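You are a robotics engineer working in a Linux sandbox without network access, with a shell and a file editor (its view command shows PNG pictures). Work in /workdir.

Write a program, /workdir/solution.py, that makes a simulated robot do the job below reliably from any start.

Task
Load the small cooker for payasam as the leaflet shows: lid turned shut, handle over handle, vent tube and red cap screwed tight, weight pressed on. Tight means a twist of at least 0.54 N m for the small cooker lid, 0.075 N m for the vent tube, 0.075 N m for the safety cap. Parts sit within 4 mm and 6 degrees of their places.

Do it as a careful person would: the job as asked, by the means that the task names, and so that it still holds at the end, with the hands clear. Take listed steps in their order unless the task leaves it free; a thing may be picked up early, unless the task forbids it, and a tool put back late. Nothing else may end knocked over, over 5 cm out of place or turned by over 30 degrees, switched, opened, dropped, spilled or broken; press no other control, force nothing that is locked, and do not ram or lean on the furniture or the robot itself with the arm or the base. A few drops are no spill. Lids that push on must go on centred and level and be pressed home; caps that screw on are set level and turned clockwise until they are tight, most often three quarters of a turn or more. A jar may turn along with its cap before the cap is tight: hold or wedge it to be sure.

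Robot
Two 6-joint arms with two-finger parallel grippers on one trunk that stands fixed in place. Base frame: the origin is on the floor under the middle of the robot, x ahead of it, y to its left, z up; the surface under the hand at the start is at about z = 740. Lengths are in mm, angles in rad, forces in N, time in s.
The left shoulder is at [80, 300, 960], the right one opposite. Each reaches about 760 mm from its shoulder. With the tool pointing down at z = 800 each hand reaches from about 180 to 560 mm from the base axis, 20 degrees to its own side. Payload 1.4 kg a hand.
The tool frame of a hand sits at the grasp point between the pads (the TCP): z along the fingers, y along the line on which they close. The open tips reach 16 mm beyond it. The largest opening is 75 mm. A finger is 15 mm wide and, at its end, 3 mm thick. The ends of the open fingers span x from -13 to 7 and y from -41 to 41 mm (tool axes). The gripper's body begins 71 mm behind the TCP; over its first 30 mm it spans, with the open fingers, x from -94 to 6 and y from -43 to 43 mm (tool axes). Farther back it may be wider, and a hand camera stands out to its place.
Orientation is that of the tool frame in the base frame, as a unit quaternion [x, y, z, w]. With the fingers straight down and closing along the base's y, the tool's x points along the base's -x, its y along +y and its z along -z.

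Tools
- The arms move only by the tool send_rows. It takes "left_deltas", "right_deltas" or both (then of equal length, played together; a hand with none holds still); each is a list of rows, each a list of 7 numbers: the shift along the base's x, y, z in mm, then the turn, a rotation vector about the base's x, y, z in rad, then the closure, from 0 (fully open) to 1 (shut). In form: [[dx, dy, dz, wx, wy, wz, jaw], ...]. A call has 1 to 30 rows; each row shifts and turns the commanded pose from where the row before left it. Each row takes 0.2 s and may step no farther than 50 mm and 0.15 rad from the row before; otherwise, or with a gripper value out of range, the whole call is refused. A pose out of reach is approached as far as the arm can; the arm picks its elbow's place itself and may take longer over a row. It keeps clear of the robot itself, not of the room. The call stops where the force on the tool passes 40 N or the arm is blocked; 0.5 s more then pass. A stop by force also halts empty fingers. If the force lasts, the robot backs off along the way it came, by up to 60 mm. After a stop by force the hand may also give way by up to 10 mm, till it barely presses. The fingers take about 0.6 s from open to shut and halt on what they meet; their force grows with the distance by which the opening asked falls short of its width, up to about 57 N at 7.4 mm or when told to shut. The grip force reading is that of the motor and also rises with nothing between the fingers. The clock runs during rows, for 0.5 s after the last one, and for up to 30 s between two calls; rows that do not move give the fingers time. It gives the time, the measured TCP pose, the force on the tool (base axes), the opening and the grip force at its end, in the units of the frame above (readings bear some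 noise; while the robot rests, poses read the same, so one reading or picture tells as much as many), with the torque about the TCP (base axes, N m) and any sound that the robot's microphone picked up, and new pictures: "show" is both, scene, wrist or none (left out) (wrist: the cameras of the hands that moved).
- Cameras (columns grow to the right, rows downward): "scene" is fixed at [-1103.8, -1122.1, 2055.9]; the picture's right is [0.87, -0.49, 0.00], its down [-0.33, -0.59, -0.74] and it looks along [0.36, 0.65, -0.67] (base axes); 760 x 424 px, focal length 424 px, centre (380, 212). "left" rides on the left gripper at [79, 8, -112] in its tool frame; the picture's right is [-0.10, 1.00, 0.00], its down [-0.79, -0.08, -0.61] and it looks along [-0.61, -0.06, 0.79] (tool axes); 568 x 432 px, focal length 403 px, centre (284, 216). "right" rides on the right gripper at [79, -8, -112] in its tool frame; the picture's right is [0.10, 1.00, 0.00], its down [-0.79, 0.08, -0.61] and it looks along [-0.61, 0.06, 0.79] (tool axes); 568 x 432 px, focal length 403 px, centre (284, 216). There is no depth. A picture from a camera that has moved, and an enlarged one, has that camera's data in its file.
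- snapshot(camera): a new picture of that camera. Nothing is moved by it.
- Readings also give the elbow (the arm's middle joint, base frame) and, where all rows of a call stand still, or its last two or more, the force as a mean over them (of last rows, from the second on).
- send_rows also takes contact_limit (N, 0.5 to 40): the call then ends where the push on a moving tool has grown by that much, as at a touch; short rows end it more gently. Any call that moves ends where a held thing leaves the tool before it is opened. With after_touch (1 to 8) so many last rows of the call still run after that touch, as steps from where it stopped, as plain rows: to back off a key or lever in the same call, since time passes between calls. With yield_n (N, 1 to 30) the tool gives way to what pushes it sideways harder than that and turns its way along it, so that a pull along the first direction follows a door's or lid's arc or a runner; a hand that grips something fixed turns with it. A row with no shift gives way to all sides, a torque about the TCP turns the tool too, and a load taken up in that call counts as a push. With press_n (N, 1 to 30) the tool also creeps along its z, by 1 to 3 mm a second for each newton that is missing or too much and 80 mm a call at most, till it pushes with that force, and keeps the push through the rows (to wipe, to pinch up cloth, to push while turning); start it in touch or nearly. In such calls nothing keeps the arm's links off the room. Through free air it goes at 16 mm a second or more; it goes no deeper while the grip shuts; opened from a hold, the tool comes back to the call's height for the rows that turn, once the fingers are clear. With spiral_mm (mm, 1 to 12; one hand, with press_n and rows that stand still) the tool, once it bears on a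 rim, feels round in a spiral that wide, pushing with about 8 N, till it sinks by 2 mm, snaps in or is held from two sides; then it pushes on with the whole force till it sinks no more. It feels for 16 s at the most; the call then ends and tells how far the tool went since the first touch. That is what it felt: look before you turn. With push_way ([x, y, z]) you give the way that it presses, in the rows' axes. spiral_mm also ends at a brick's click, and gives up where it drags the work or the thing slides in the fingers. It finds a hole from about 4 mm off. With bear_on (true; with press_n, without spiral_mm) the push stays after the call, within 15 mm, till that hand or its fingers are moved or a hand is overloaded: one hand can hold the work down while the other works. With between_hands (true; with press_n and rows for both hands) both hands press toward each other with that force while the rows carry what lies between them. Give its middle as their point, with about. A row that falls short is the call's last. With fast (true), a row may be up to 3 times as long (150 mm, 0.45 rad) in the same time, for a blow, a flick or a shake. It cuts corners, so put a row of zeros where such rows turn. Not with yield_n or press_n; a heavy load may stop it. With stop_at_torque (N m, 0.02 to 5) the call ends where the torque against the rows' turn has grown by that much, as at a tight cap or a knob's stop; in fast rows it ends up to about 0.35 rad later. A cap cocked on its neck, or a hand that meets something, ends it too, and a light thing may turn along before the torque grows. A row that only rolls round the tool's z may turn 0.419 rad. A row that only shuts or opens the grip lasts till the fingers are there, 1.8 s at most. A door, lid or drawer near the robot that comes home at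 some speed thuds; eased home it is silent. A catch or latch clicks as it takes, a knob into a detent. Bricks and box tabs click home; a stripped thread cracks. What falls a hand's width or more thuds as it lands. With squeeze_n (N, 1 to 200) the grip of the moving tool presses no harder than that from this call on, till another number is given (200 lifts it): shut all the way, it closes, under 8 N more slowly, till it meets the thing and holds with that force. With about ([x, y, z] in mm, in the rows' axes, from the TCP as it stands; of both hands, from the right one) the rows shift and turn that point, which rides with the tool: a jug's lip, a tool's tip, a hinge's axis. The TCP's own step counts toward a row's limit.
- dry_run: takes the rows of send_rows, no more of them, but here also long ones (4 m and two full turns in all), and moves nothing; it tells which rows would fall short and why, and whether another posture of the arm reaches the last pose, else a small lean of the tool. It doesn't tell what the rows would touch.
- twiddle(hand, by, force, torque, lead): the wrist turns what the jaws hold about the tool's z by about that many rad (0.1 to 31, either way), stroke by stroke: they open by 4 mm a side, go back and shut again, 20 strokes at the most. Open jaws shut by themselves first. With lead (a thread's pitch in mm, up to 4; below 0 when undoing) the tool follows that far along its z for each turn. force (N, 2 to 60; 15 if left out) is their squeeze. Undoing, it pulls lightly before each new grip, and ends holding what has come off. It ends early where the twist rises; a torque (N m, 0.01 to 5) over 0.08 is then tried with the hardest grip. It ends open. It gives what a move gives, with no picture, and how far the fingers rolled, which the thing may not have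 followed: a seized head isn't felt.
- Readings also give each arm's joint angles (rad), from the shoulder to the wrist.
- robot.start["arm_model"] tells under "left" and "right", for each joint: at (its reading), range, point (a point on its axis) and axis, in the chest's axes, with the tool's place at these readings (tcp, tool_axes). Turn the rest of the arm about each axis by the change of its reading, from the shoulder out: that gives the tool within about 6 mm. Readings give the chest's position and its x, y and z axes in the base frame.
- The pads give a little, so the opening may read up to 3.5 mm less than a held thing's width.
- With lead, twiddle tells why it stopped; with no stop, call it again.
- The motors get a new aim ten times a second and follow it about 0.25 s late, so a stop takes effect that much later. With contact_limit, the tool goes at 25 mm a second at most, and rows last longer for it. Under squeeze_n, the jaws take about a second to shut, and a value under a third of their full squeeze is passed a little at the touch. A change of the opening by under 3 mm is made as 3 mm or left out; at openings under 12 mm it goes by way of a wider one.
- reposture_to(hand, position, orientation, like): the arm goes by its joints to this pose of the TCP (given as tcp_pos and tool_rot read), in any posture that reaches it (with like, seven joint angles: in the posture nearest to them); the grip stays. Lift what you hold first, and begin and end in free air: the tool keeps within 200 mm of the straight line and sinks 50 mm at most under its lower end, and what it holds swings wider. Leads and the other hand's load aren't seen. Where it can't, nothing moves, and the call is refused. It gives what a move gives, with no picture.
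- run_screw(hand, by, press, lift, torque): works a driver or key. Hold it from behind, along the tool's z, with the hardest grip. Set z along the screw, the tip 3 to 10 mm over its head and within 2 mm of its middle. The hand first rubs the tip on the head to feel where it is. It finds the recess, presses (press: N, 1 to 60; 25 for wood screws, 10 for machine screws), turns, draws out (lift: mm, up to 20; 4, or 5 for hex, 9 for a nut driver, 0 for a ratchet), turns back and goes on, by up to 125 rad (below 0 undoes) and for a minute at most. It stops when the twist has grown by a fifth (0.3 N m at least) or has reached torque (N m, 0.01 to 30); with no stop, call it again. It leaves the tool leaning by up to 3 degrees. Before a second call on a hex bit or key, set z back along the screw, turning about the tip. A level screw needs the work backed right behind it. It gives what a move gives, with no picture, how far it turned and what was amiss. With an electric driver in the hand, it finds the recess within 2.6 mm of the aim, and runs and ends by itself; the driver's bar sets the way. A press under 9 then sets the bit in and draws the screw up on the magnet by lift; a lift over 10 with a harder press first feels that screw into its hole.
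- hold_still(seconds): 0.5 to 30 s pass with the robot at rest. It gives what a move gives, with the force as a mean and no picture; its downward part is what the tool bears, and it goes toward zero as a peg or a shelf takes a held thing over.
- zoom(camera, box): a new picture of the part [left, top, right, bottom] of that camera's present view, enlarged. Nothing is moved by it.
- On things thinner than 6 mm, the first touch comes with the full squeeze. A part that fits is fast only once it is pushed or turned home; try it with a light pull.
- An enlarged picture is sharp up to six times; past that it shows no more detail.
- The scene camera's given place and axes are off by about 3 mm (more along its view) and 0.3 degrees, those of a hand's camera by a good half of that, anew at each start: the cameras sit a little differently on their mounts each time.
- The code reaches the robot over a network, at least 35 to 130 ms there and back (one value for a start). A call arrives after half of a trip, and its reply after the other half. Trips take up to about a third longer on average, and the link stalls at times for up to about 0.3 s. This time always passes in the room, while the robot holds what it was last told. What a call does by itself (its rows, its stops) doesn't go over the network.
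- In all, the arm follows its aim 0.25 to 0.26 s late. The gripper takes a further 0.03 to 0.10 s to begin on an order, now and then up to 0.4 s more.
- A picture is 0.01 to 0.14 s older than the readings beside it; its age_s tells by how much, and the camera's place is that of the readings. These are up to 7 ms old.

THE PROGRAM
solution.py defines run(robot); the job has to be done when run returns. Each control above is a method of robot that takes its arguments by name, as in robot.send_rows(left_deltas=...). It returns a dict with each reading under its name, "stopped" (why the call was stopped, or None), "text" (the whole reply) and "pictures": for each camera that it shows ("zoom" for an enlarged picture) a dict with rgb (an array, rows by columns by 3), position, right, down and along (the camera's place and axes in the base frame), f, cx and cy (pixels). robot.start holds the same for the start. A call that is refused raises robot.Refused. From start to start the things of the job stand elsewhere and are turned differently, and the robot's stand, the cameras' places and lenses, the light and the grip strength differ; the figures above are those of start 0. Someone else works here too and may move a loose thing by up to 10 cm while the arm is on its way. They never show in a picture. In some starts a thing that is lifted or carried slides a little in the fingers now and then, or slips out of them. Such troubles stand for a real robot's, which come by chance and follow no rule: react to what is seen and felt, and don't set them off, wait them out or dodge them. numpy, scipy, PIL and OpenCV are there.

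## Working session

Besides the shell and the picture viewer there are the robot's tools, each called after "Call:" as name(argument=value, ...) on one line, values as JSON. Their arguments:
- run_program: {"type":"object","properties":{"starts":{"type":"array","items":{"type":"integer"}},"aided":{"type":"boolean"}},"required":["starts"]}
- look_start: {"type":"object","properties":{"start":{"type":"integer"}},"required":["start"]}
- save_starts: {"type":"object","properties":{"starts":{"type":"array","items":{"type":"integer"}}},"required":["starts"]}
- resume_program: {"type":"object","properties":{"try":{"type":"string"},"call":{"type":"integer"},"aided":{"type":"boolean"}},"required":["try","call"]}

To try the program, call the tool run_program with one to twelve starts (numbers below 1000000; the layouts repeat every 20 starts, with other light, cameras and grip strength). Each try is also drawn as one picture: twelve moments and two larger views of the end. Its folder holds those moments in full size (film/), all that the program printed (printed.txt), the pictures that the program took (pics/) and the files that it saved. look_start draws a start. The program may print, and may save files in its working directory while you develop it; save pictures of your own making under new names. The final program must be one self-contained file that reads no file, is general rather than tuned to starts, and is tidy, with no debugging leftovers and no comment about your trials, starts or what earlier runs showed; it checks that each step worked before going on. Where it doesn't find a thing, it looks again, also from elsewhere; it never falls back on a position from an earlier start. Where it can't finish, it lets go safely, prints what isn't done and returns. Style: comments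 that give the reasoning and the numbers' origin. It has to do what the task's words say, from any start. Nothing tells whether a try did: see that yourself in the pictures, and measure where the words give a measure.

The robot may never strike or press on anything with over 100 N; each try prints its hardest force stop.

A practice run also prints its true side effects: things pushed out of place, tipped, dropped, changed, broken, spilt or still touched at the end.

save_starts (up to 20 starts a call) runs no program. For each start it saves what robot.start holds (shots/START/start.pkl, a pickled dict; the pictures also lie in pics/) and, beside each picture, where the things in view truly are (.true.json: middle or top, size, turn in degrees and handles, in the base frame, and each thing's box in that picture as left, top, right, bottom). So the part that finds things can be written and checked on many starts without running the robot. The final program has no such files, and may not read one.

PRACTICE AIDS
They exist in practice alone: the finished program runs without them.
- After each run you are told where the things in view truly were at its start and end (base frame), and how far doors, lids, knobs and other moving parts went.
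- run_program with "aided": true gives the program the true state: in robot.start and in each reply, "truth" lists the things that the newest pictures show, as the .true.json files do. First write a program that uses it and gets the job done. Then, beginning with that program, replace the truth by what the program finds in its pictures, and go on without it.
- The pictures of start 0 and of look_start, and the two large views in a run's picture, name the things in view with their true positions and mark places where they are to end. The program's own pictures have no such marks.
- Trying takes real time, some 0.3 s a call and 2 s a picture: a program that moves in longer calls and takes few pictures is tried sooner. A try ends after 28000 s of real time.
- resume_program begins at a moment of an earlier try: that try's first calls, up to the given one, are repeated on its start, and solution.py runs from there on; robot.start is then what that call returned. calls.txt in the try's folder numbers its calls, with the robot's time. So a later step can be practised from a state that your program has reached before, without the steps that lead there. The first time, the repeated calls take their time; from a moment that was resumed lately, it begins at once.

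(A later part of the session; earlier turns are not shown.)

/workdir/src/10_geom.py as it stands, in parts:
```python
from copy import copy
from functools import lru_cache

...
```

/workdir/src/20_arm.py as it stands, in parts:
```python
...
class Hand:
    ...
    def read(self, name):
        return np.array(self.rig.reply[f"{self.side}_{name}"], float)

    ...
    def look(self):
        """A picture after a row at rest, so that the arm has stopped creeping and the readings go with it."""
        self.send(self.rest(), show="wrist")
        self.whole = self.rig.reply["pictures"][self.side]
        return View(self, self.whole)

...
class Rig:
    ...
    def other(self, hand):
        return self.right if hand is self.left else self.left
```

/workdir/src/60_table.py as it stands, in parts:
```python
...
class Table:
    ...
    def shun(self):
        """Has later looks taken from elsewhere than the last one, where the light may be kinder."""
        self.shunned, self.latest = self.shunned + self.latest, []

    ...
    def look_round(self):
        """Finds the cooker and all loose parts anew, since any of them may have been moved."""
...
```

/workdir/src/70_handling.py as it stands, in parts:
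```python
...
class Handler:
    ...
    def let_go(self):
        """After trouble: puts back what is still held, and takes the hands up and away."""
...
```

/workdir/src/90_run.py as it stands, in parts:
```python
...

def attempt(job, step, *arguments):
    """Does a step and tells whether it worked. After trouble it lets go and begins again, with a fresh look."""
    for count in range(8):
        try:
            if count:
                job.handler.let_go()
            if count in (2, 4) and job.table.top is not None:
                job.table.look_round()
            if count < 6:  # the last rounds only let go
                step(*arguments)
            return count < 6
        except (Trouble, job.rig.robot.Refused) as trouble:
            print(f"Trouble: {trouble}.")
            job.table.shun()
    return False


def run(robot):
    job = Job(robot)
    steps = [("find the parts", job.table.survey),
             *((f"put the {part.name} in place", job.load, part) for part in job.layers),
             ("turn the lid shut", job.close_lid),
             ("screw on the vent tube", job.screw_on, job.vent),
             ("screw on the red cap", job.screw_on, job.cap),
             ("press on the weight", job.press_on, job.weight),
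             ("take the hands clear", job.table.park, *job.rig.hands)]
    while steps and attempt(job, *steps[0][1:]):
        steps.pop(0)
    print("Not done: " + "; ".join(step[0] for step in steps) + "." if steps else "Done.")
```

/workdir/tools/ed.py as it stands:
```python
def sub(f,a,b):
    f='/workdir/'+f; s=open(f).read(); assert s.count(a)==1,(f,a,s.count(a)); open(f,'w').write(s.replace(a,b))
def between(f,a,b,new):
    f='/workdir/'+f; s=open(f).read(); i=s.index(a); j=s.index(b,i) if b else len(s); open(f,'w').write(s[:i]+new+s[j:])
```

```bash
cd /workdir && cat src/40_calib.py src/50_parts.py; sed -n 60,240p src/55_finding.py
```

```text
# ---------------------------------------------------------------- calibration

TRAY_HALF, TRAY_CORNER, TRAY_RIM = np.array([150.0, 210.0]), 15.0, 750.0
HOME = {"left": np.array([308.0, 300.0, 1010.0]), "right": np.array([308.0, -300.0, 1010.0])}


def tray_outline(view):
    """Rays to the points of a picture where green borders on wood."""
    green = view.greenness()
    contours, _ = cv2.findContours((green > 0.02).astype(np.uint8), cv2.RETR_LIST, cv2.CHAIN_APPROX_NONE)
    uv = np.concatenate([np.zeros((0, 2))] + [c[::6, 0] for c in contours if len(c) > 60])
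    if not len(uv):
        return np.zeros((0, 3))
    inward = unit(sample(np.dstack(np.gradient(blurred(green, 2))[::-1]), uv))
    keep = sample(cv2.erode(view.free, np.ones((9, 9))), uv) > 0.99
    for distance in (3, 12):
        keep &= (sample(green, uv + distance * inward) > 0.1) & (sample(green, uv - 0.8 * distance * inward) < -0.06)
    for _ in range(2):
        rise = np.maximum(sample(green, uv + 0.5 * inward) - sample(green, uv - 0.5 * inward), 0.02)
        uv = uv - inward * np.clip((sample(green, uv) - 0.02) / rise, -1, 1)[:, None]
    return view.local_rays(uv[keep])


def outside_tray(points, tray, inset=0.0):
    """Signed distance of points from the outline of a tray (x, y, yaw), seen from above."""
    local = np.abs((points[..., :2] - tray[:2]) @ Rz(tray[2])[:2, :2]) - (TRAY_HALF - TRAY_CORNER - inset)
    return norm(np.maximum(local, 0)) + np.minimum(local.max(-1), 0) - TRAY_CORNER


def outline_misses(camera, rays, trays):
    """By what angle the rays miss the nearer tray's outline: its rim, or its foot if that shows."""
    d = rays @ camera[:3, :3].T
    rim, foot = ((z - camera[2, 3]) / np.minimum(d[:, 2], -0.05) for z in (TRAY_RIM, TABLE))
    misses = np.array([np.minimum(outside_tray(camera[:3, 3] + d * rim[:, None], tray) / rim,
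                                  outside_tray(camera[:3, 3] + d * foot[:, None], tray, 1.7) / foot) for tray in trays])
    return misses[np.abs(misses).argmin(0), np.arange(len(rays))]


def rough_tray(views, side):
    """Middle of the tray on that hand's side: where a tray's area covers the most green."""
    xs, ys = np.arange(100, 900, 10.0), np.arange(-900, 900, 10.0)
    ground = np.stack([*np.meshgrid(xs, ys, indexing="ij"), np.full((len(xs), len(ys)), TRAY_FLOOR)], -1)
    votes = np.zeros(ground.shape[:2], np.float32)
    for view in views:
        green = sample(view.greenness() * view.free, view.project(ground))
        votes += 1.0 * (green > 0.1) - 1.0 * (green < -0.1)
    cover = cv2.blur(np.sign(votes), (42, 30))
    cover[:, (ys < 0) if side == "left" else (ys > -100)] = 0
    i, j = np.unravel_index(blurred(cover, 1.5).argmax(), cover.shape)
    if cover[i, j] < 0.1:
        raise Trouble(f"no tray in sight on the {side}")
    return np.array([xs[i], ys[j], 0.0])


def calibrate_mount(hand, views):
    """Finds how the camera sits on its mount from where it sees the open fingers."""
    seen = [FINGER_FRONT[:-1], FINGER_BACK[:3]]
    outline = np.concatenate([polyline((part + [0, FULL_OPENING / 2, 0]) * [1, s, 1], 2.0)
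                              for part in seen for s in (1, -1)])
    frames = [copy(view) for view in views]
    for frame in frames:  # the same pictures, taken in the tool's frame and with the fingers not masked
        frame.camera, frame.eye, frame.free = hand.mount, hand.mount[:3, 3], np.ones_like(frame.free)
    found = fit(lambda eye: outline, frames, np.eye(4), (1.2, 1.2, 1.2), (0.1, 0.1, 0.1), about=hand.mount[:3, 3])
    hand.mount = inv(found.T) @ hand.mount


def calibrate(rig, views, trays):
    """Fits both arms' joint offsets and the trays' places to the outlines in the views.

    Gives the trays and the median miss in pixels. The priors follow the task's words: the wrist
    is off by degrees, the tool's place only by millimetres, least so in the starting posture.
    """
    outlines = [tray_outline(view) for view in views]
    spread = np.array([0.5, 0.5, 0.5, 4, 4, 4]) * DEG
    mounts = [hand.mount for hand in rig.hands]
    homes = [inverse(hand.side, pose(DOWN, HOME[hand.side])) for hand in rig.hands]

    def take(x):
        for hand, own, mount, home in zip(rig.hands, x[:28].reshape(2, 14), mounts, homes):
            hand.offsets = own[:6] * spread
            tilt = pose(rot([*(DEG * own[6:8]), 0]))
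            place = (tilt @ forward(hand.side, home + hand.offsets))[:3, 3]
            hand.stand = shifted(tilt, HOME[hand.side] - place + 2.5 * own[8:11])
            hand.mount, hand.drift = mount @ pose(rot(0.15 * DEG * own[11:])), 0.0
        return np.array(trays) + x[28:].reshape(2, 3) * [50, 50, 0.1]

    def misses(x):
        placed = take(x)
        return [view.f * outline_misses(view.hand.tool_at(view.joints) @ view.hand.mount, rays, placed)
                for view, rays in zip(views, outlines)]

    def cost(x, scale):
        # All points of a view share its pose's error, so a view counts as about eight readings.
        robust = [np.sign(m) * np.sqrt(np.log1p((m / scale) ** 2) * 8 / max(len(m), 40)) for m in misses(x)]
        return np.concatenate(robust + [x * min(1.0, 3.0 / scale)])

    x = np.zeros(34)
    for scale in (30, 10, 3, 1):
        x = least_squares(cost, x, args=(scale,), method="lm", max_nfev=8 * 35).x
    worst = max(np.median(np.abs(np.concatenate([m for m, view in zip(misses(x), views) if view.hand is hand])))
                for hand in rig.hands)
    for view in views:
        view.update()
    return take(x), worst


# ---------------------------------------------------------------- the parts
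# All sizes were measured in calibrated pictures of the parts. Handles point along a part's own x.

COOKER_BORE, COOKER_RIM, GASKET_SEAT = 75.0, 122.0, 116.0
LID_EDGE, STUD_TOP, BOSS_TOP, OUTER_STUD = 17.7, 50.0, 41.0, -52.0
ARROW = 30 * DEG  # the lid's arrow lies this far clockwise of its handle


def handle_outline(eye, root, bottom, top, rounding=3.5):
    """The outline of a handle: a waisted bar with rounded corners."""
    x = np.arange(root + 4, 180, 3.0)
    half = np.interp(x, (root, 130, 180), (15.0, 11.0, 13.0))
    sides = []
    for s in (1, -1):
        outward = unit(s * np.array([0, eye[2] - top, s * 12 - eye[1]]))
        height = top - rounding if outward[2] > 0 else bottom + rounding
        points = np.stack([x, s * (half - rounding), np.full(len(x), height)], 1) + rounding * outward
        sides.append(np.stack([points, unit(np.gradient(points, axis=0))], 1))
    return np.concatenate(sides)


def without_handle(shape):
    def body(eye):
        edges = shape(eye)
        return edges[norm(edges[:, 0, :2]) < 94]
    return body


def lugs_shape(eye):
    """What shows of the cooker round the gasket: six lugs and the handle."""
    lugs = ring(89, COOKER_RIM, 2.5)
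    return np.concatenate([lugs[np.abs(bearing(lugs[:, 0]) / DEG % 60 - 30) < 8.5], handle_outline(eye, 78, 85, 100)])


def cooker_shape(eye):
    flange = ring(86.5, COOKER_RIM, 4.0)
    return np.concatenate([ring(COOKER_BORE, COOKER_RIM, 4.0), flange[np.abs(bearing(flange[:, 0]) / DEG % 60 - 30) > 11.5], lugs_shape(eye)])


def lid_shape(eye):
    arrow = apply(pose(Rz(-ARROW)), [[92.4, 0, 17.7], [81, 6.9, 20.8], [81, -6.9, 20.8], [92.4, 0, 17.7]])
    return np.concatenate([ring(93.2, LID_EDGE, 4.0), handle_outline(eye, 94, 3, 17), polyline(arrow, 1.5),
                           *(ring(10.4, BOSS_TOP, 2.0, (x, 0)) for x in (0, OUTER_STUD))])


def rims(*circles):
    """The shape made of circles (radius, z, side) round the axis.

    With side 0 a circle shows all round; with 1 only where its outside faces the eye, with -1 where its inside does.
    """
    rings = [ring(radius, z, 3.0) for radius, z, _ in circles]
    edges, sides = np.concatenate(rings), np.repeat([side for *_, side in circles], [len(points) for points in rings])
    outward = unit(edges[:, 0] * [1, 1, 0])
    return lambda eye: edges[sides * (unit(eye - edges[:, 0]) * outward).sum(1) >= 0]


HOLES = np.concatenate([radius * heading(np.arange(count) * 2 * np.pi / count) + UP * 12 for radius, count in ((12, 6), (27, 12), (42, 18))])


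def lathe(profile, creases):
    """The shape of a solid turned part: the outline of its profile (radius, z) and the circles at its creases."""
    radii, heights = np.array(profile, float).T
    sharp = [ring(radius, z, 1.2) for radius, z in creases]
    faces = np.diff([(0, heights[0]), *profile, (0, heights[-1])], axis=0)
    soft = [(ring(*corner, 1.2), faces[k:k + 2]) for k, corner in enumerate(profile) if corner not in creases]
    circles = np.concatenate([circle for circle, _ in soft])
    normals = np.concatenate([unit(circle[:, :1] * [1, 1, 0]) * pair[:, 1:] - UP * pair[:, :1] for circle, pair in soft])
    z = np.arange(heights[0] + 0.4, heights[-1], 0.8)
    r = np.interp(z, heights, radii)
    slope = (np.interp(z + 0.01, heights, radii) - r) / 0.01

    def shape(eye):
        # A soft corner shows only where one of its two faces is turned away.
        edges = [*sharp, circles[(normals * (eye - circles[:, :1])).sum(2).prod(1) < 0]]
        # The outline runs where the surface's normal is square to the line of sight.
        cosine = (r + slope * (eye[2] - z)) / max(norm(eye[:2]), 1e-6)
        on = np.abs(cosine) < 0.98
        for s in (1, -1):
            out = heading(bearing(eye) + s * np.arccos(cosine[on]))
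            edges.append(np.stack([out * r[on, None] + UP * z[on, None], unit(out * slope[on, None] + UP)], 1))
        edges = np.concatenate(edges)
        ray = edges[:, :1] + unit(eye - edges[:, :1]) * np.geomspace(0.6, 40, 24)[:, None]
        inside = norm(ray[..., :2]) < np.interp(ray[..., 2], heights, radii, -1, -1) - 0.15
        return edges[~inside.any(1)]
    return shape


STUD = lathe([(10.4, -2), (10.4, 0), (3.9, 0.01), (3.9, 7), (2.95, 9)], [(10.4, 0), (3.9, 0.01), (2.95, 9)])


class Part(Thing):
    """A thing of the job.

    circles are the rims (radius, z) by which a large part is told from above, and lies the tilts (degrees)
    at which a small one can rest on its side. Lying steel mirrors the table along its flanks, and may then
    look a seventh thinner than it is: slim is its shape in that case.
    """

    def __init__(self, name, solids, shape, circles=(), face=None, lies=(90,), slim=None):
        super().__init__(name, solids)
        self.shape, self.circles, self.face, self.lies, self.slim = shape, circles, face, lies, slim
        self.height, self.radius = self.corners[:, 2].max(), solids[0].outer
        self.small, self.handled = not circles, self.corners[:, 0].max() > 100

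    @property
    def middle(self):
        return apply(self.T, UP * (self.height / 2 if self.small else self.circles[0][1]))

    @property
    def body(self):
        """The part without its handles."""
        return Thing(self.name, [solid for solid in self.solids if isinstance(solid, Ring)], self.T)


def make_parts():
    def pan(name, face):
        return Part(name, [Ring(52, 54.5, 5, 36), Ring(0, 54, 0, 24)], rims((53.7, 36, 0), (51.2, 36, 0), (54.2, 5, 1)),
                    [(53.7, 36), (51.2, 36)], face)

    def stud(x):
        return [Ring(0, 10, 0, BOSS_TOP, x), Ring(0, 4, 0, STUD_TOP, x)]

    def vent(k):
        return lathe([(10 * k, 0), (10 * k, 13), (7 * k, 15), (7 * k, 18), (4 * k, 18.9), (4 * k, 30.4), (2.75, 32)],
                     [(10 * k, 0), (5, 0), (10 * k, 13), (7 * k, 15), (7 * k, 18), (2.75, 32), (1.3, 32)])

    def weight(k):
        return lathe([(12.45 * k, 0), (12.45 * k, 19.4), (11.1 * k, 20.95), (6.3, 21), (11.35, 25.9), (11.35, 32), (10.8, 34), (8.8, 34.9)],
                     [(12.45 * k, 0), (11.1 * k, 20.95)])

    return (
        Part("cooker", [Ring(COOKER_BORE, 89, 118, COOKER_RIM), Ring(COOKER_BORE, 78, 0, COOKER_RIM), Ring(0, 78, 0, 4),
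                        Box((78, 190), (-15, 15), (85, 100)), Box((-105, -78), (-25, 25), (85, 102))],
             cooker_shape, [(COOKER_BORE, COOKER_RIM), (87, COOKER_RIM)]),
        Part("grid", [Ring(57, 60, 9, 18), Ring(0, 60, 9, 12), Ring(0, 52, 0, 9)],
             rims((60, 18, 0), (57, 18, 0), (60, 9, 1), (57, 12, -1)), [(60, 18), (57, 18)], "holed"),
        pan("dal pan", "yellow"),
        pan("jaggery pan", "brown"),
        Part("pan cover", [Ring(0, 56, 0, 10), Ring(0, 30, 0, 12), Ring(0, 10, 12, 26)],
             rims((56.3, 9, 0), (9.9, 23.6, 0)), [(56.3, 9)], face="plain"),
        Part("gasket", [Ring(70, 85, 5, 10.5), Ring(70, 73, 0, 5)],
             rims((85, 10.5, -1), (85, 6, 1), (70, 10.5, 1), (70.2, 0, -1)), [(85, 10.5), (70, 10.5)]),
        Part("lid", [Ring(0, 93, 0, 18), Ring(0, 75, 0, 28), Ring(0, 45, 0, 36), *stud(0), *stud(OUTER_STUD),
                     Box((93, 190), (-15, 15), (3, 17))], lid_shape, [(93, LID_EDGE)], "plain"),
        Part("vent tube", [Ring(0, 10, 0, 13), Ring(0, 7, 13, 18), Ring(0, 4, 18, 32)], vent(1), lies=(90, 109), slim=vent(0.86)),
        Part("red cap", [Ring(0, 10, 0, 15)], lathe([(10, 0), (10, 12.5), (9, 15)], [(10, 0), (9, 15)]), face="red"),
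        Part("weight", [Ring(0, 12.5, 0, 21), Ring(0, 11.4, 21, 35)], weight(1), slim=weight(0.86)))

def looks_like(part, view, top):
    """Whether the face under the middle of a rim is the part's. The grid is told by its holes when it is fitted."""
    return part.face in (None, "holed") or face_of(view, top - UP * 6) == part.face


def is_red(view, found):
    """Whether the inside of a fitted shape is as red as only the cap is."""
    return found.count > 0 and np.median(sample(view.greenness(), view.project((found.points + found.points.mean(0)) / 2))) < -0.4


def best_of(edges, poses, views, blur_mm, measure=View.agreement):
    """The one of the poses at which the edges lie best on those in the views, and its score."""
    points, tangents = apply(poses, edges[:, 0]), edges[:, 1] @ poses[:, :3, :3].swapaxes(1, 2)
    score = sum(measure(view, points, tangents, blur_mm).mean(1) for view in views)
    return poses[score.argmax()], score.max()


def fit_holes(view, guess, shifts, turns, about, hidden):
    """Fits the grid by its holes, as fit would by edges. They show as dark spots, while its rims are faint."""
    grey, scale = view.rgb.sum(2), view.pixels_per_mm(guess[:3, 3])
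    dark = view.free * (1 - blurred(grey, 1.7 * scale) / (blurred(grey, 4 * scale) + 10))
    spotted = (dark == cv2.dilate(dark, np.ones((int(6 * scale) | 1,) * 2))) & (dark > 0.06)
    nearness = np.exp(-(cv2.distanceTransform((~spotted).astype(np.uint8), cv2.DIST_L2, 3).clip(0, 500) / (2.5 * scale)) ** 2)
    spots = cKDTree(np.vstack([np.argwhere(spotted)[:, ::-1], [-1e4, -1e4]]))
    spread = np.array([*shifts, turns[0] * DEG, turns[1] * DEG, 25 * DEG])

    def placed(x):
        """The pose for six numbers, each in units of its spread."""
        x = x * spread
        R = Rx(x[..., 3]) @ Ry(x[..., 4])
        return pose(R, about + x[..., :3] - R @ about) @ guess @ pose(Rz(x[..., 5]))

    def misses(x):
        uv = view.project(apply(placed(x), HOLES))
        return (spots.data[spots.query(uv)[1]] - uv).clip(-5 * scale, 5 * scale) / max(1.0, 0.7 * scale)

    trials, fits = np.random.default_rng(0).standard_normal((30000, 6)), []
    score = sample(nearness, view.project(apply(placed(trials), HOLES))).sum(1)
    for x in trials[np.argsort(-score)[:6]]:
        for tolerance in (2.0, 0.7):
            x = least_squares(lambda x: np.append(misses(x), 0.4 * x[:5]), x, loss="cauchy", f_scale=tolerance, max_nfev=15).x
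        points = apply(placed(x), HOLES)
        seen = view.sees(points) & ~(hidden(view, points) if hidden else np.zeros(len(points), bool))
        # A hole counts as much as two points of an edge. How the round grid is turned is of no use to the caller.
        fits.append(Fit(placed(x * [1, 1, 1, 1, 1, 0]), points[seen].repeat(2, 0), (norm(misses(x)[seen]) < 1.3).repeat(2)))
    return max(fits, key=lambda found: found.count)


def fit_part(part, view, guess, shifts, turns, about, hidden=None, shape=None):
    """Fits a part, or another shape that it has in this view."""
    if part.face == "holed":
        return fit_holes(view, guess, shifts, turns, about, hidden)
    shapes = [shape or part.shape] + ([part.slim] if part.slim and guess[2, 2] < 0.5 else [])
    return max((fit(shape, [view], guess, shifts, turns, about, hidden, 0.25 if part.small else 0.5) for shape in shapes),
               key=lambda found: found.support)


def fit_turned(shape, view, guess, shifts, turns, about, hidden=None):
    """Fits a shape with a handle. Its circles fit at any turn, so the turn is then sought on its own."""
    found = fit(shape, [view], guess, shifts, turns, about, hidden)
    T, _ = best_of(shape(apply(inv(found.T), view.eye)), found.T @ pose(Rz(np.arange(-45, 46) * DEG)), [view], 1.0)
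    if norm(gap(T, found.T)[1]) < 1.5 * DEG:
        return found
    return max(found, fit(shape, [view], T, (1.5, 1.5, 2), np.minimum(turns, 1), about, hidden), key=lambda found: found.support)


def find_large(part, views, bottom, askew, hidden):
    """A rough fit of a round part whose underside is at about the height bottom, or None."""
    z = bottom + part.circles[0][1]
    for place, score in peaks(circle_score(views, [radius for radius, _ in part.circles], z), 8, 40):
        T = pose(p=place + UP * bottom)
        if part.handled:
            T, _ = best_of(part.shape(UP * 300), T @ pose(Rz(np.arange(0, 360, 1.5) * DEG)), views, 2.0)
        outline = apply(T, part.shape(UP * 300)[:, 0])
        view = max(views, key=lambda v: (v.sees(outline) & ~hidden(v, outline)).mean() - norm(v.eye - T[:3, 3]) / 1000)
        if score > 0.08 - 0.04 * askew and looks_like(part, view, place + UP * z):
            found = fit_part(part, view, T, *(((6, 6, 10), (9, 9, 3)) if askew else ((3, 3, 4), (0.3, 0.3, 1.5))), place + UP * z)
            if borne_out(found, 0.5 if askew else 0.3, part.handled and found.support < 0.55):
                return found
    return None


def find_small(part, view, near, floor):
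    """The fit of a small part that stands or lies within some 20 mm of the place near, or None.

    On other things the steel parts' shapes reach a support of 0.46. The cap shows few edges, but nothing else is red.
    """
    shifts = np.stack(grid_of(np.arange(-21, 22, 1.5), np.arange(-21, 22, 1.5), 0), 1)
    centre = pose(p=near * [1, 1, 0] + UP * (floor + part.radius))
    lying = [T @ pose(Ry(tilt * DEG)) @ at(z=-0.35 * part.height) for T in centre @ SPIN for tilt in part.lies]
    guesses = [best_of(part.shape(apply(inv(T), view.eye))[::2], shifted(T, shifts), [view], 1.0, View.closeness)
               for T in [raised(centre, -part.radius), *lying]]
    guesses = guesses[:1] + sorted(guesses[1:], key=lambda guess: -guess[1])[:4]
    found = max((fit_part(part, view, T, (1.5, 1.5, 3), (3, 3, 5), apply(T, UP * part.height / 2)) for T, _ in guesses),
                key=lambda found: found.support)
    if not borne_out(found, 0.25 if part.face == "red" else 0.5):
        return None
    return found if is_red(view, found) == (part.face == "red") else None


def resting(part, T, eye, floor):
    """A small part's fitted pose, moved along the line of sight till it rests on the floor; its y axis lies level."""
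    middle, axis = apply(T, UP * part.height / 2), T[:3, 2] if T[2, 2] < 0.9 else UP
    R = Rz(bearing(axis)) @ Ry(angle_between(axis, UP))
    height = floor - ((part.corners - UP * part.height / 2) @ R.T)[:, 2].min()
    return pose(R, middle + (middle - eye) * (height - middle[2]) / (middle - eye)[2]) @ at(z=-part.height / 2)


def colour_map(views, z, known):
    """For each place on the map the shares of the views that show it coloured, grey, glinting and red.

    What the known things cover in a view is left out. Places that no view shows have no shares.
    """
    votes, seen = np.zeros(MAP.shape[:2] + (4,), np.float32), np.zeros(MAP.shape[:2] + (1,), np.float32)
    for view in views:
        free = view.free.copy()
        for thing in known:
            for solid in thing.solids:
                corners = apply(thing.T, solid.corners())
                if ((corners - view.eye) @ view.camera[:3, 2]).min() > 20:
                    hull = cv2.convexHull(np.round(view.project(corners)).astype(np.int32))
                    cv2.fillPoly(free, [hull], 0)
                    cv2.polylines(free, [hull], True, 0, 7)
        # Where a tray borders on wood the colours blend to grey; such thin lines don't count.
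        green = view.greenness()
        grey = cv2.morphologyEx((np.abs(green) < 0.08).astype(np.uint8), cv2.MORPH_OPEN, np.ones((3, 3))) > 0
        # Glare on the table is grey, too, but smooth; a small steel part has light next to dark.
        light, size = blurred(view.rgb.sum(2), 0.7), int(8 * view.f / (view.eye[2] - z)) | 1
        glinting = grey & (cv2.erode(light, np.ones((size, size))) < 0.65 * cv2.dilate(light, np.ones((size, size))))
        uv, rays = view.project(MAP + UP * z), MAP + UP * z - view.eye
        weight = (sample(free, uv) * (rays[..., 2] / norm(rays)) ** 4)[..., None]  # steep views count most
        votes += weight * sample(np.dstack([~grey, grey, glinting, green < -0.4]).astype(np.float32), uv)
        seen += weight
    return np.moveaxis(votes / (seen + 0.01), -1, 0)


def largest(mask):
    """The places on the map that make up the largest patch of a mask."""
    _, labels, stats, _ = cv2.connectedComponentsWithStats(mask.astype(np.uint8))
    return MAP[labels == 1 + stats[1:, cv2.CC_STAT_AREA].argmax()] if len(stats) > 1 else np.zeros((0, 3))


def hull_of(places):
    return cv2.convexHull(places[:, :2].astype(np.float32))[:, 0].astype(float)


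def inside(hull, points):
    """How far points lie inside a convex outline that runs counterclockwise."""
    along = unit(np.roll(hull, -1, 0) - hull)
    away = points[..., None, :2] - hull
    return (along[:, 0] * away[..., 1] - along[:, 1] * away[..., 0]).min(-1)


def table_and_leaflet(views, known, trays):
    """The table top's outline, and the leaflet as an obstacle (None where none is seen)."""
    coloured, grey, _, _ = colour_map(views, TABLE, known)
    # Furniture beside the table may be coloured, too: no more than 40 mm beyond the trays' ends is trusted.
    wood = (coloured > 0.6) & (np.abs(MAP[..., 1] - trays[:, 1].mean()) < np.ptp(trays[:, 1]) / 2 + TRAY_HALF[1] + 40)
    top = hull_of(largest(cv2.morphologyEx(wood.astype(np.uint8), cv2.MORPH_OPEN, np.ones((5, 5)))))
    paper = largest(cv2.morphologyEx(((grey > 0.6) & (inside(top, MAP) > 10)).astype(np.uint8), cv2.MORPH_OPEN, np.ones((9, 9))))
    if len(paper) * CELL ** 2 < 5000:
        return top, None
    # Its foot is the longest side that faces the robot; it leans back from there by 36 degrees.
    hull = cv2.approxPolyDP(hull_of(paper).astype(np.float32), 4, True)[:, 0].astype(float)
    sides = np.roll(hull, -1, 0) - hull
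    k = sides[:, 1].argmin()
    T = pose(Rz(bearing(sides[k]) + np.pi / 2), [*hull[k], TABLE])
    across = apply(inv(T), paper)[:, 1]
    return top, Thing("leaflet", [Box((0, 60), (across.min(), across.max()), (0, 330))], T @ pose(Ry(36 * DEG)))


def specks(red, views, known, top, leaflet):
    """Places within reach where a small red or else steel part may be, the likeliest first."""
    share = colour_map(views, TRAY_FLOOR + 8, known)[3 if red else 2]
    share *= (inside(top, MAP) > 10) & (np.minimum(*(norm((MAP - point)[..., :2]) for point in SHOULDER.values())) < 760)
    if leaflet:
        share *= distance([Box((-10, 400), (leaflet.solids[0].low[1] - 10, leaflet.solids[0].high[1] + 10), (-9, 9))],
                          pose(Rz(leaflet.yaw), leaflet.place), MAP + UP * TABLE) > 0
    return [place + UP * (TRAY_FLOOR + 8) for place, score in peaks(blurred(share, 3), 8, 40) if score > 0.08]
```

```bash
cd /workdir && python3 - <<'E'
import sys; sys.path.insert(0,'tools')
from ed import *
sub('src/10_geom.py','from copy import copy\n','''"""Loads the small cooker for payasam in the leaflet's order: grid, dal pan, jaggery pan, pan cover, gasket,
lid (turned shut, handle over handle), vent tube and red cap (screwed tight), weight (pressed on).

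The wrists are off by degrees from what they read, so both arms are first calibrated on the trays' outlines.
Every part is found by fitting its shape to the edges in a hand camera's picture. It is measured again just
before it is gripped, in the fingers and in its place, each time from a posture near the one in which the hand
will act, so that the arm's remaining error cancels. A step that does not come off raises Trouble; the robot
then lets go, looks again and begins that step anew.

Lengths are in mm, angles in rad unless degrees are named, and poses are 4 x 4 matrices in the base frame.
"""
from copy import copy
''')
between('src/90_run.py','def attempt(','def run(','''TRIES = 6


def attempt(job, step, *arguments):
    """Does a step and tells whether it worked. After trouble it lets go and begins again, with a fresh look.

    A picture with next to nothing in it can make a fit fail in its numbers, which is trouble like any other.
    """
    for count in range(TRIES + 2):  # the last rounds only let go
        try:
            if count:
                job.handler.let_go()
            if count >= TRIES:
                break
            if count in (2, 4) and job.table.top is not None:
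                job.table.look_round()
            step(*arguments)
            return True
        except (Trouble, job.rig.robot.Refused, ValueError, IndexError, cv2.error) as trouble:
            print(f"Trouble: {trouble}.")
            job.table.shun()
    return False


''')
sub('src/55_finding.py','''(-1, 1, 0)''','''(-1, 1, 0)''') if False else None
E
cat src/*.py > /tmp/final.py; python3 - <<'E'
import ast,re,collections
s=open('/tmp/final.py').read(); t=ast.parse(s)
names=collections.Counter(re.findall(r'[A-Za-z_]\w*',re.sub(r'""".*?"""|#[^\n]*','',s,flags=re.S)))
defs=set()
for n in ast.walk(t):
    if isinstance(n,(ast.FunctionDef,ast.ClassDef)): defs.add(n.name)
    if isinstance(n,ast.Name) and isinstance(n.ctx,ast.Store): defs.add(n.id)
    if isinstance(n,ast.Attribute) and isinstance(n.ctx,ast.Store): defs.add(n.attr)
print('once:',[d for d in defs if names[d]<2])
for f in ast.walk(t):
    if isinstance(f,ast.FunctionDef):
        st={n.id for n in ast.walk(f) if isinstance(n,ast.Name) and isinstance(n.ctx,ast.Store)}|{a.arg for a in f.args.args}
        ld={n.id for n in ast.walk(f) if isinstance(n,ast.Name) and isinstance(n.ctx,ast.Load)}
        u=st-ld-{'_','self'}
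        if u: print('unused in',f.name,u)
at_st={n.attr for n in ast.walk(t) if isinstance(n,ast.Attribute) and isinstance(n.ctx,ast.Store)}
at_ld={n.attr for n in ast.walk(t) if isinstance(n,ast.Attribute) and isinstance(n.ctx,ast.Load)}
print('attrs never read',at_st-at_ld)
L=s.split('\n'); print(len(L),'lines; >140:',sum(len(l)>140 for l in L),' >130:',sum(len(l)>130 for l in L),' >120:',sum(len(l)>120 for l in L))
for i,l in enumerate(L):
    if len(l)>136: print(i+1,len(l),l.strip()[:150])
print([l for l in L if re.search(r'\b(start \d|runs?/|trial run|earlier run|practice|truth|debug)',l)])
E
python3 -c "import numpy as np; print(np.__version__, issubclass(np.linalg.LinAlgError, ValueError))"; grep -n "def attempt\|attempt" exp/*.py | grep -v truths | cut -c1-160
```

```text
once: ['on_plane']
unused in seats {'hand'}
attrs never read set()
2596 lines; >140: 4  >130: 20  >120: 81
462 137 return np.array([cv2.dilate(strength * (edges @ way[:2] > 0.85 * strength), disc) for way in heading(np.arange(12) * np.pi / 6)])
948 142 return np.concatenate([ring(COOKER_BORE, COOKER_RIM, 4.0), flange[np.abs(bearing(flange[:, 0]) / DEG % 60 - 30) > 11.5], lugs_shape(eye)])
968 141 HOLES = np.concatenate([radius * heading(np.arange(count) * 2 * np.pi / count) + UP * 12 for radius, count in ((12, 6), (27, 12), (42, 18))])
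1039 140 return lathe([(12.45 * k, 0), (12.45 * k, 19.4), (11.1 * k, 20.95), (6.3, 21), (11.35, 25.9), (11.35, 32), (10.8, 34), (8.8, 34.9)],
1307 137 (280, -340, 1000, -60, -15), (240, -200, 1000, -90, 30), (240, -220, 1000, -30, -15), (480, -260, 1000, -15, -15)]}
1443 141 found = next(filter(None, (find_large(part, views, TRAY_FLOOR + height, True, hidden) for height in (12, 32, COOKER_RIM))), None)
1487 162 tall = [self.carried, *self.parts[7:]] if part is self.lid else [pot, *(thing for thing in (self.gasket, self.lid) if thing in self.loaded), self.carr
1902 137 plan = self.plan(part, grasps, lambda hand, grasp: (poses, 1 + np.array(costs) + 4 * np.abs((poses @ grasp.G)[:, 2, 1])), 30)
2029 139 plan = handler.plan(cooker, handle_grasps((115, 140, 165), 102 if self.lid in table.loaded else 92), ends, riders=table.loaded)
[]
2.3.5 True
exp/m3.py:13:        if not attempt(J,*step): print('GAVE UP',name); return
exp/trace.py:60:        attempt(J,t.survey); checkpoint('survey'); return J
```

```bash
cd /workdir && wc -l src/*.py && grep -n "on_plane" src/*.py && grep -n -B3 "^def looks_like" src/55_finding.py && awk 'length>136{print FILENAME": "FNR": "length}' src/*.py
```

```text
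   143 src/10_geom.py
   215 src/20_arm.py
   254 src/30_vision.py
   106 src/40_calib.py
   191 src/45_space.py
   149 src/50_parts.py
   239 src/55_finding.py
   257 src/60_table.py
   372 src/70_handling.py
   629 src/80_steps.py
    40 src/90_run.py
  2595 total
src/30_vision.py:69:    def on_plane(self, uv, z):
58-    return "holed" if np.ptp(np.percentile(detail, (10, 90))) > 0.2 else "plain"
59-
60-
61:def looks_like(part, view, top):
src/30_vision.py: 104: 137
src/50_parts.py: 39: 142
src/50_parts.py: 59: 141
src/50_parts.py: 130: 140
src/60_table.py: 10: 137
src/60_table.py: 146: 141
src/60_table.py: 190: 162
src/70_handling.py: 348: 137
src/80_steps.py: 103: 139
```

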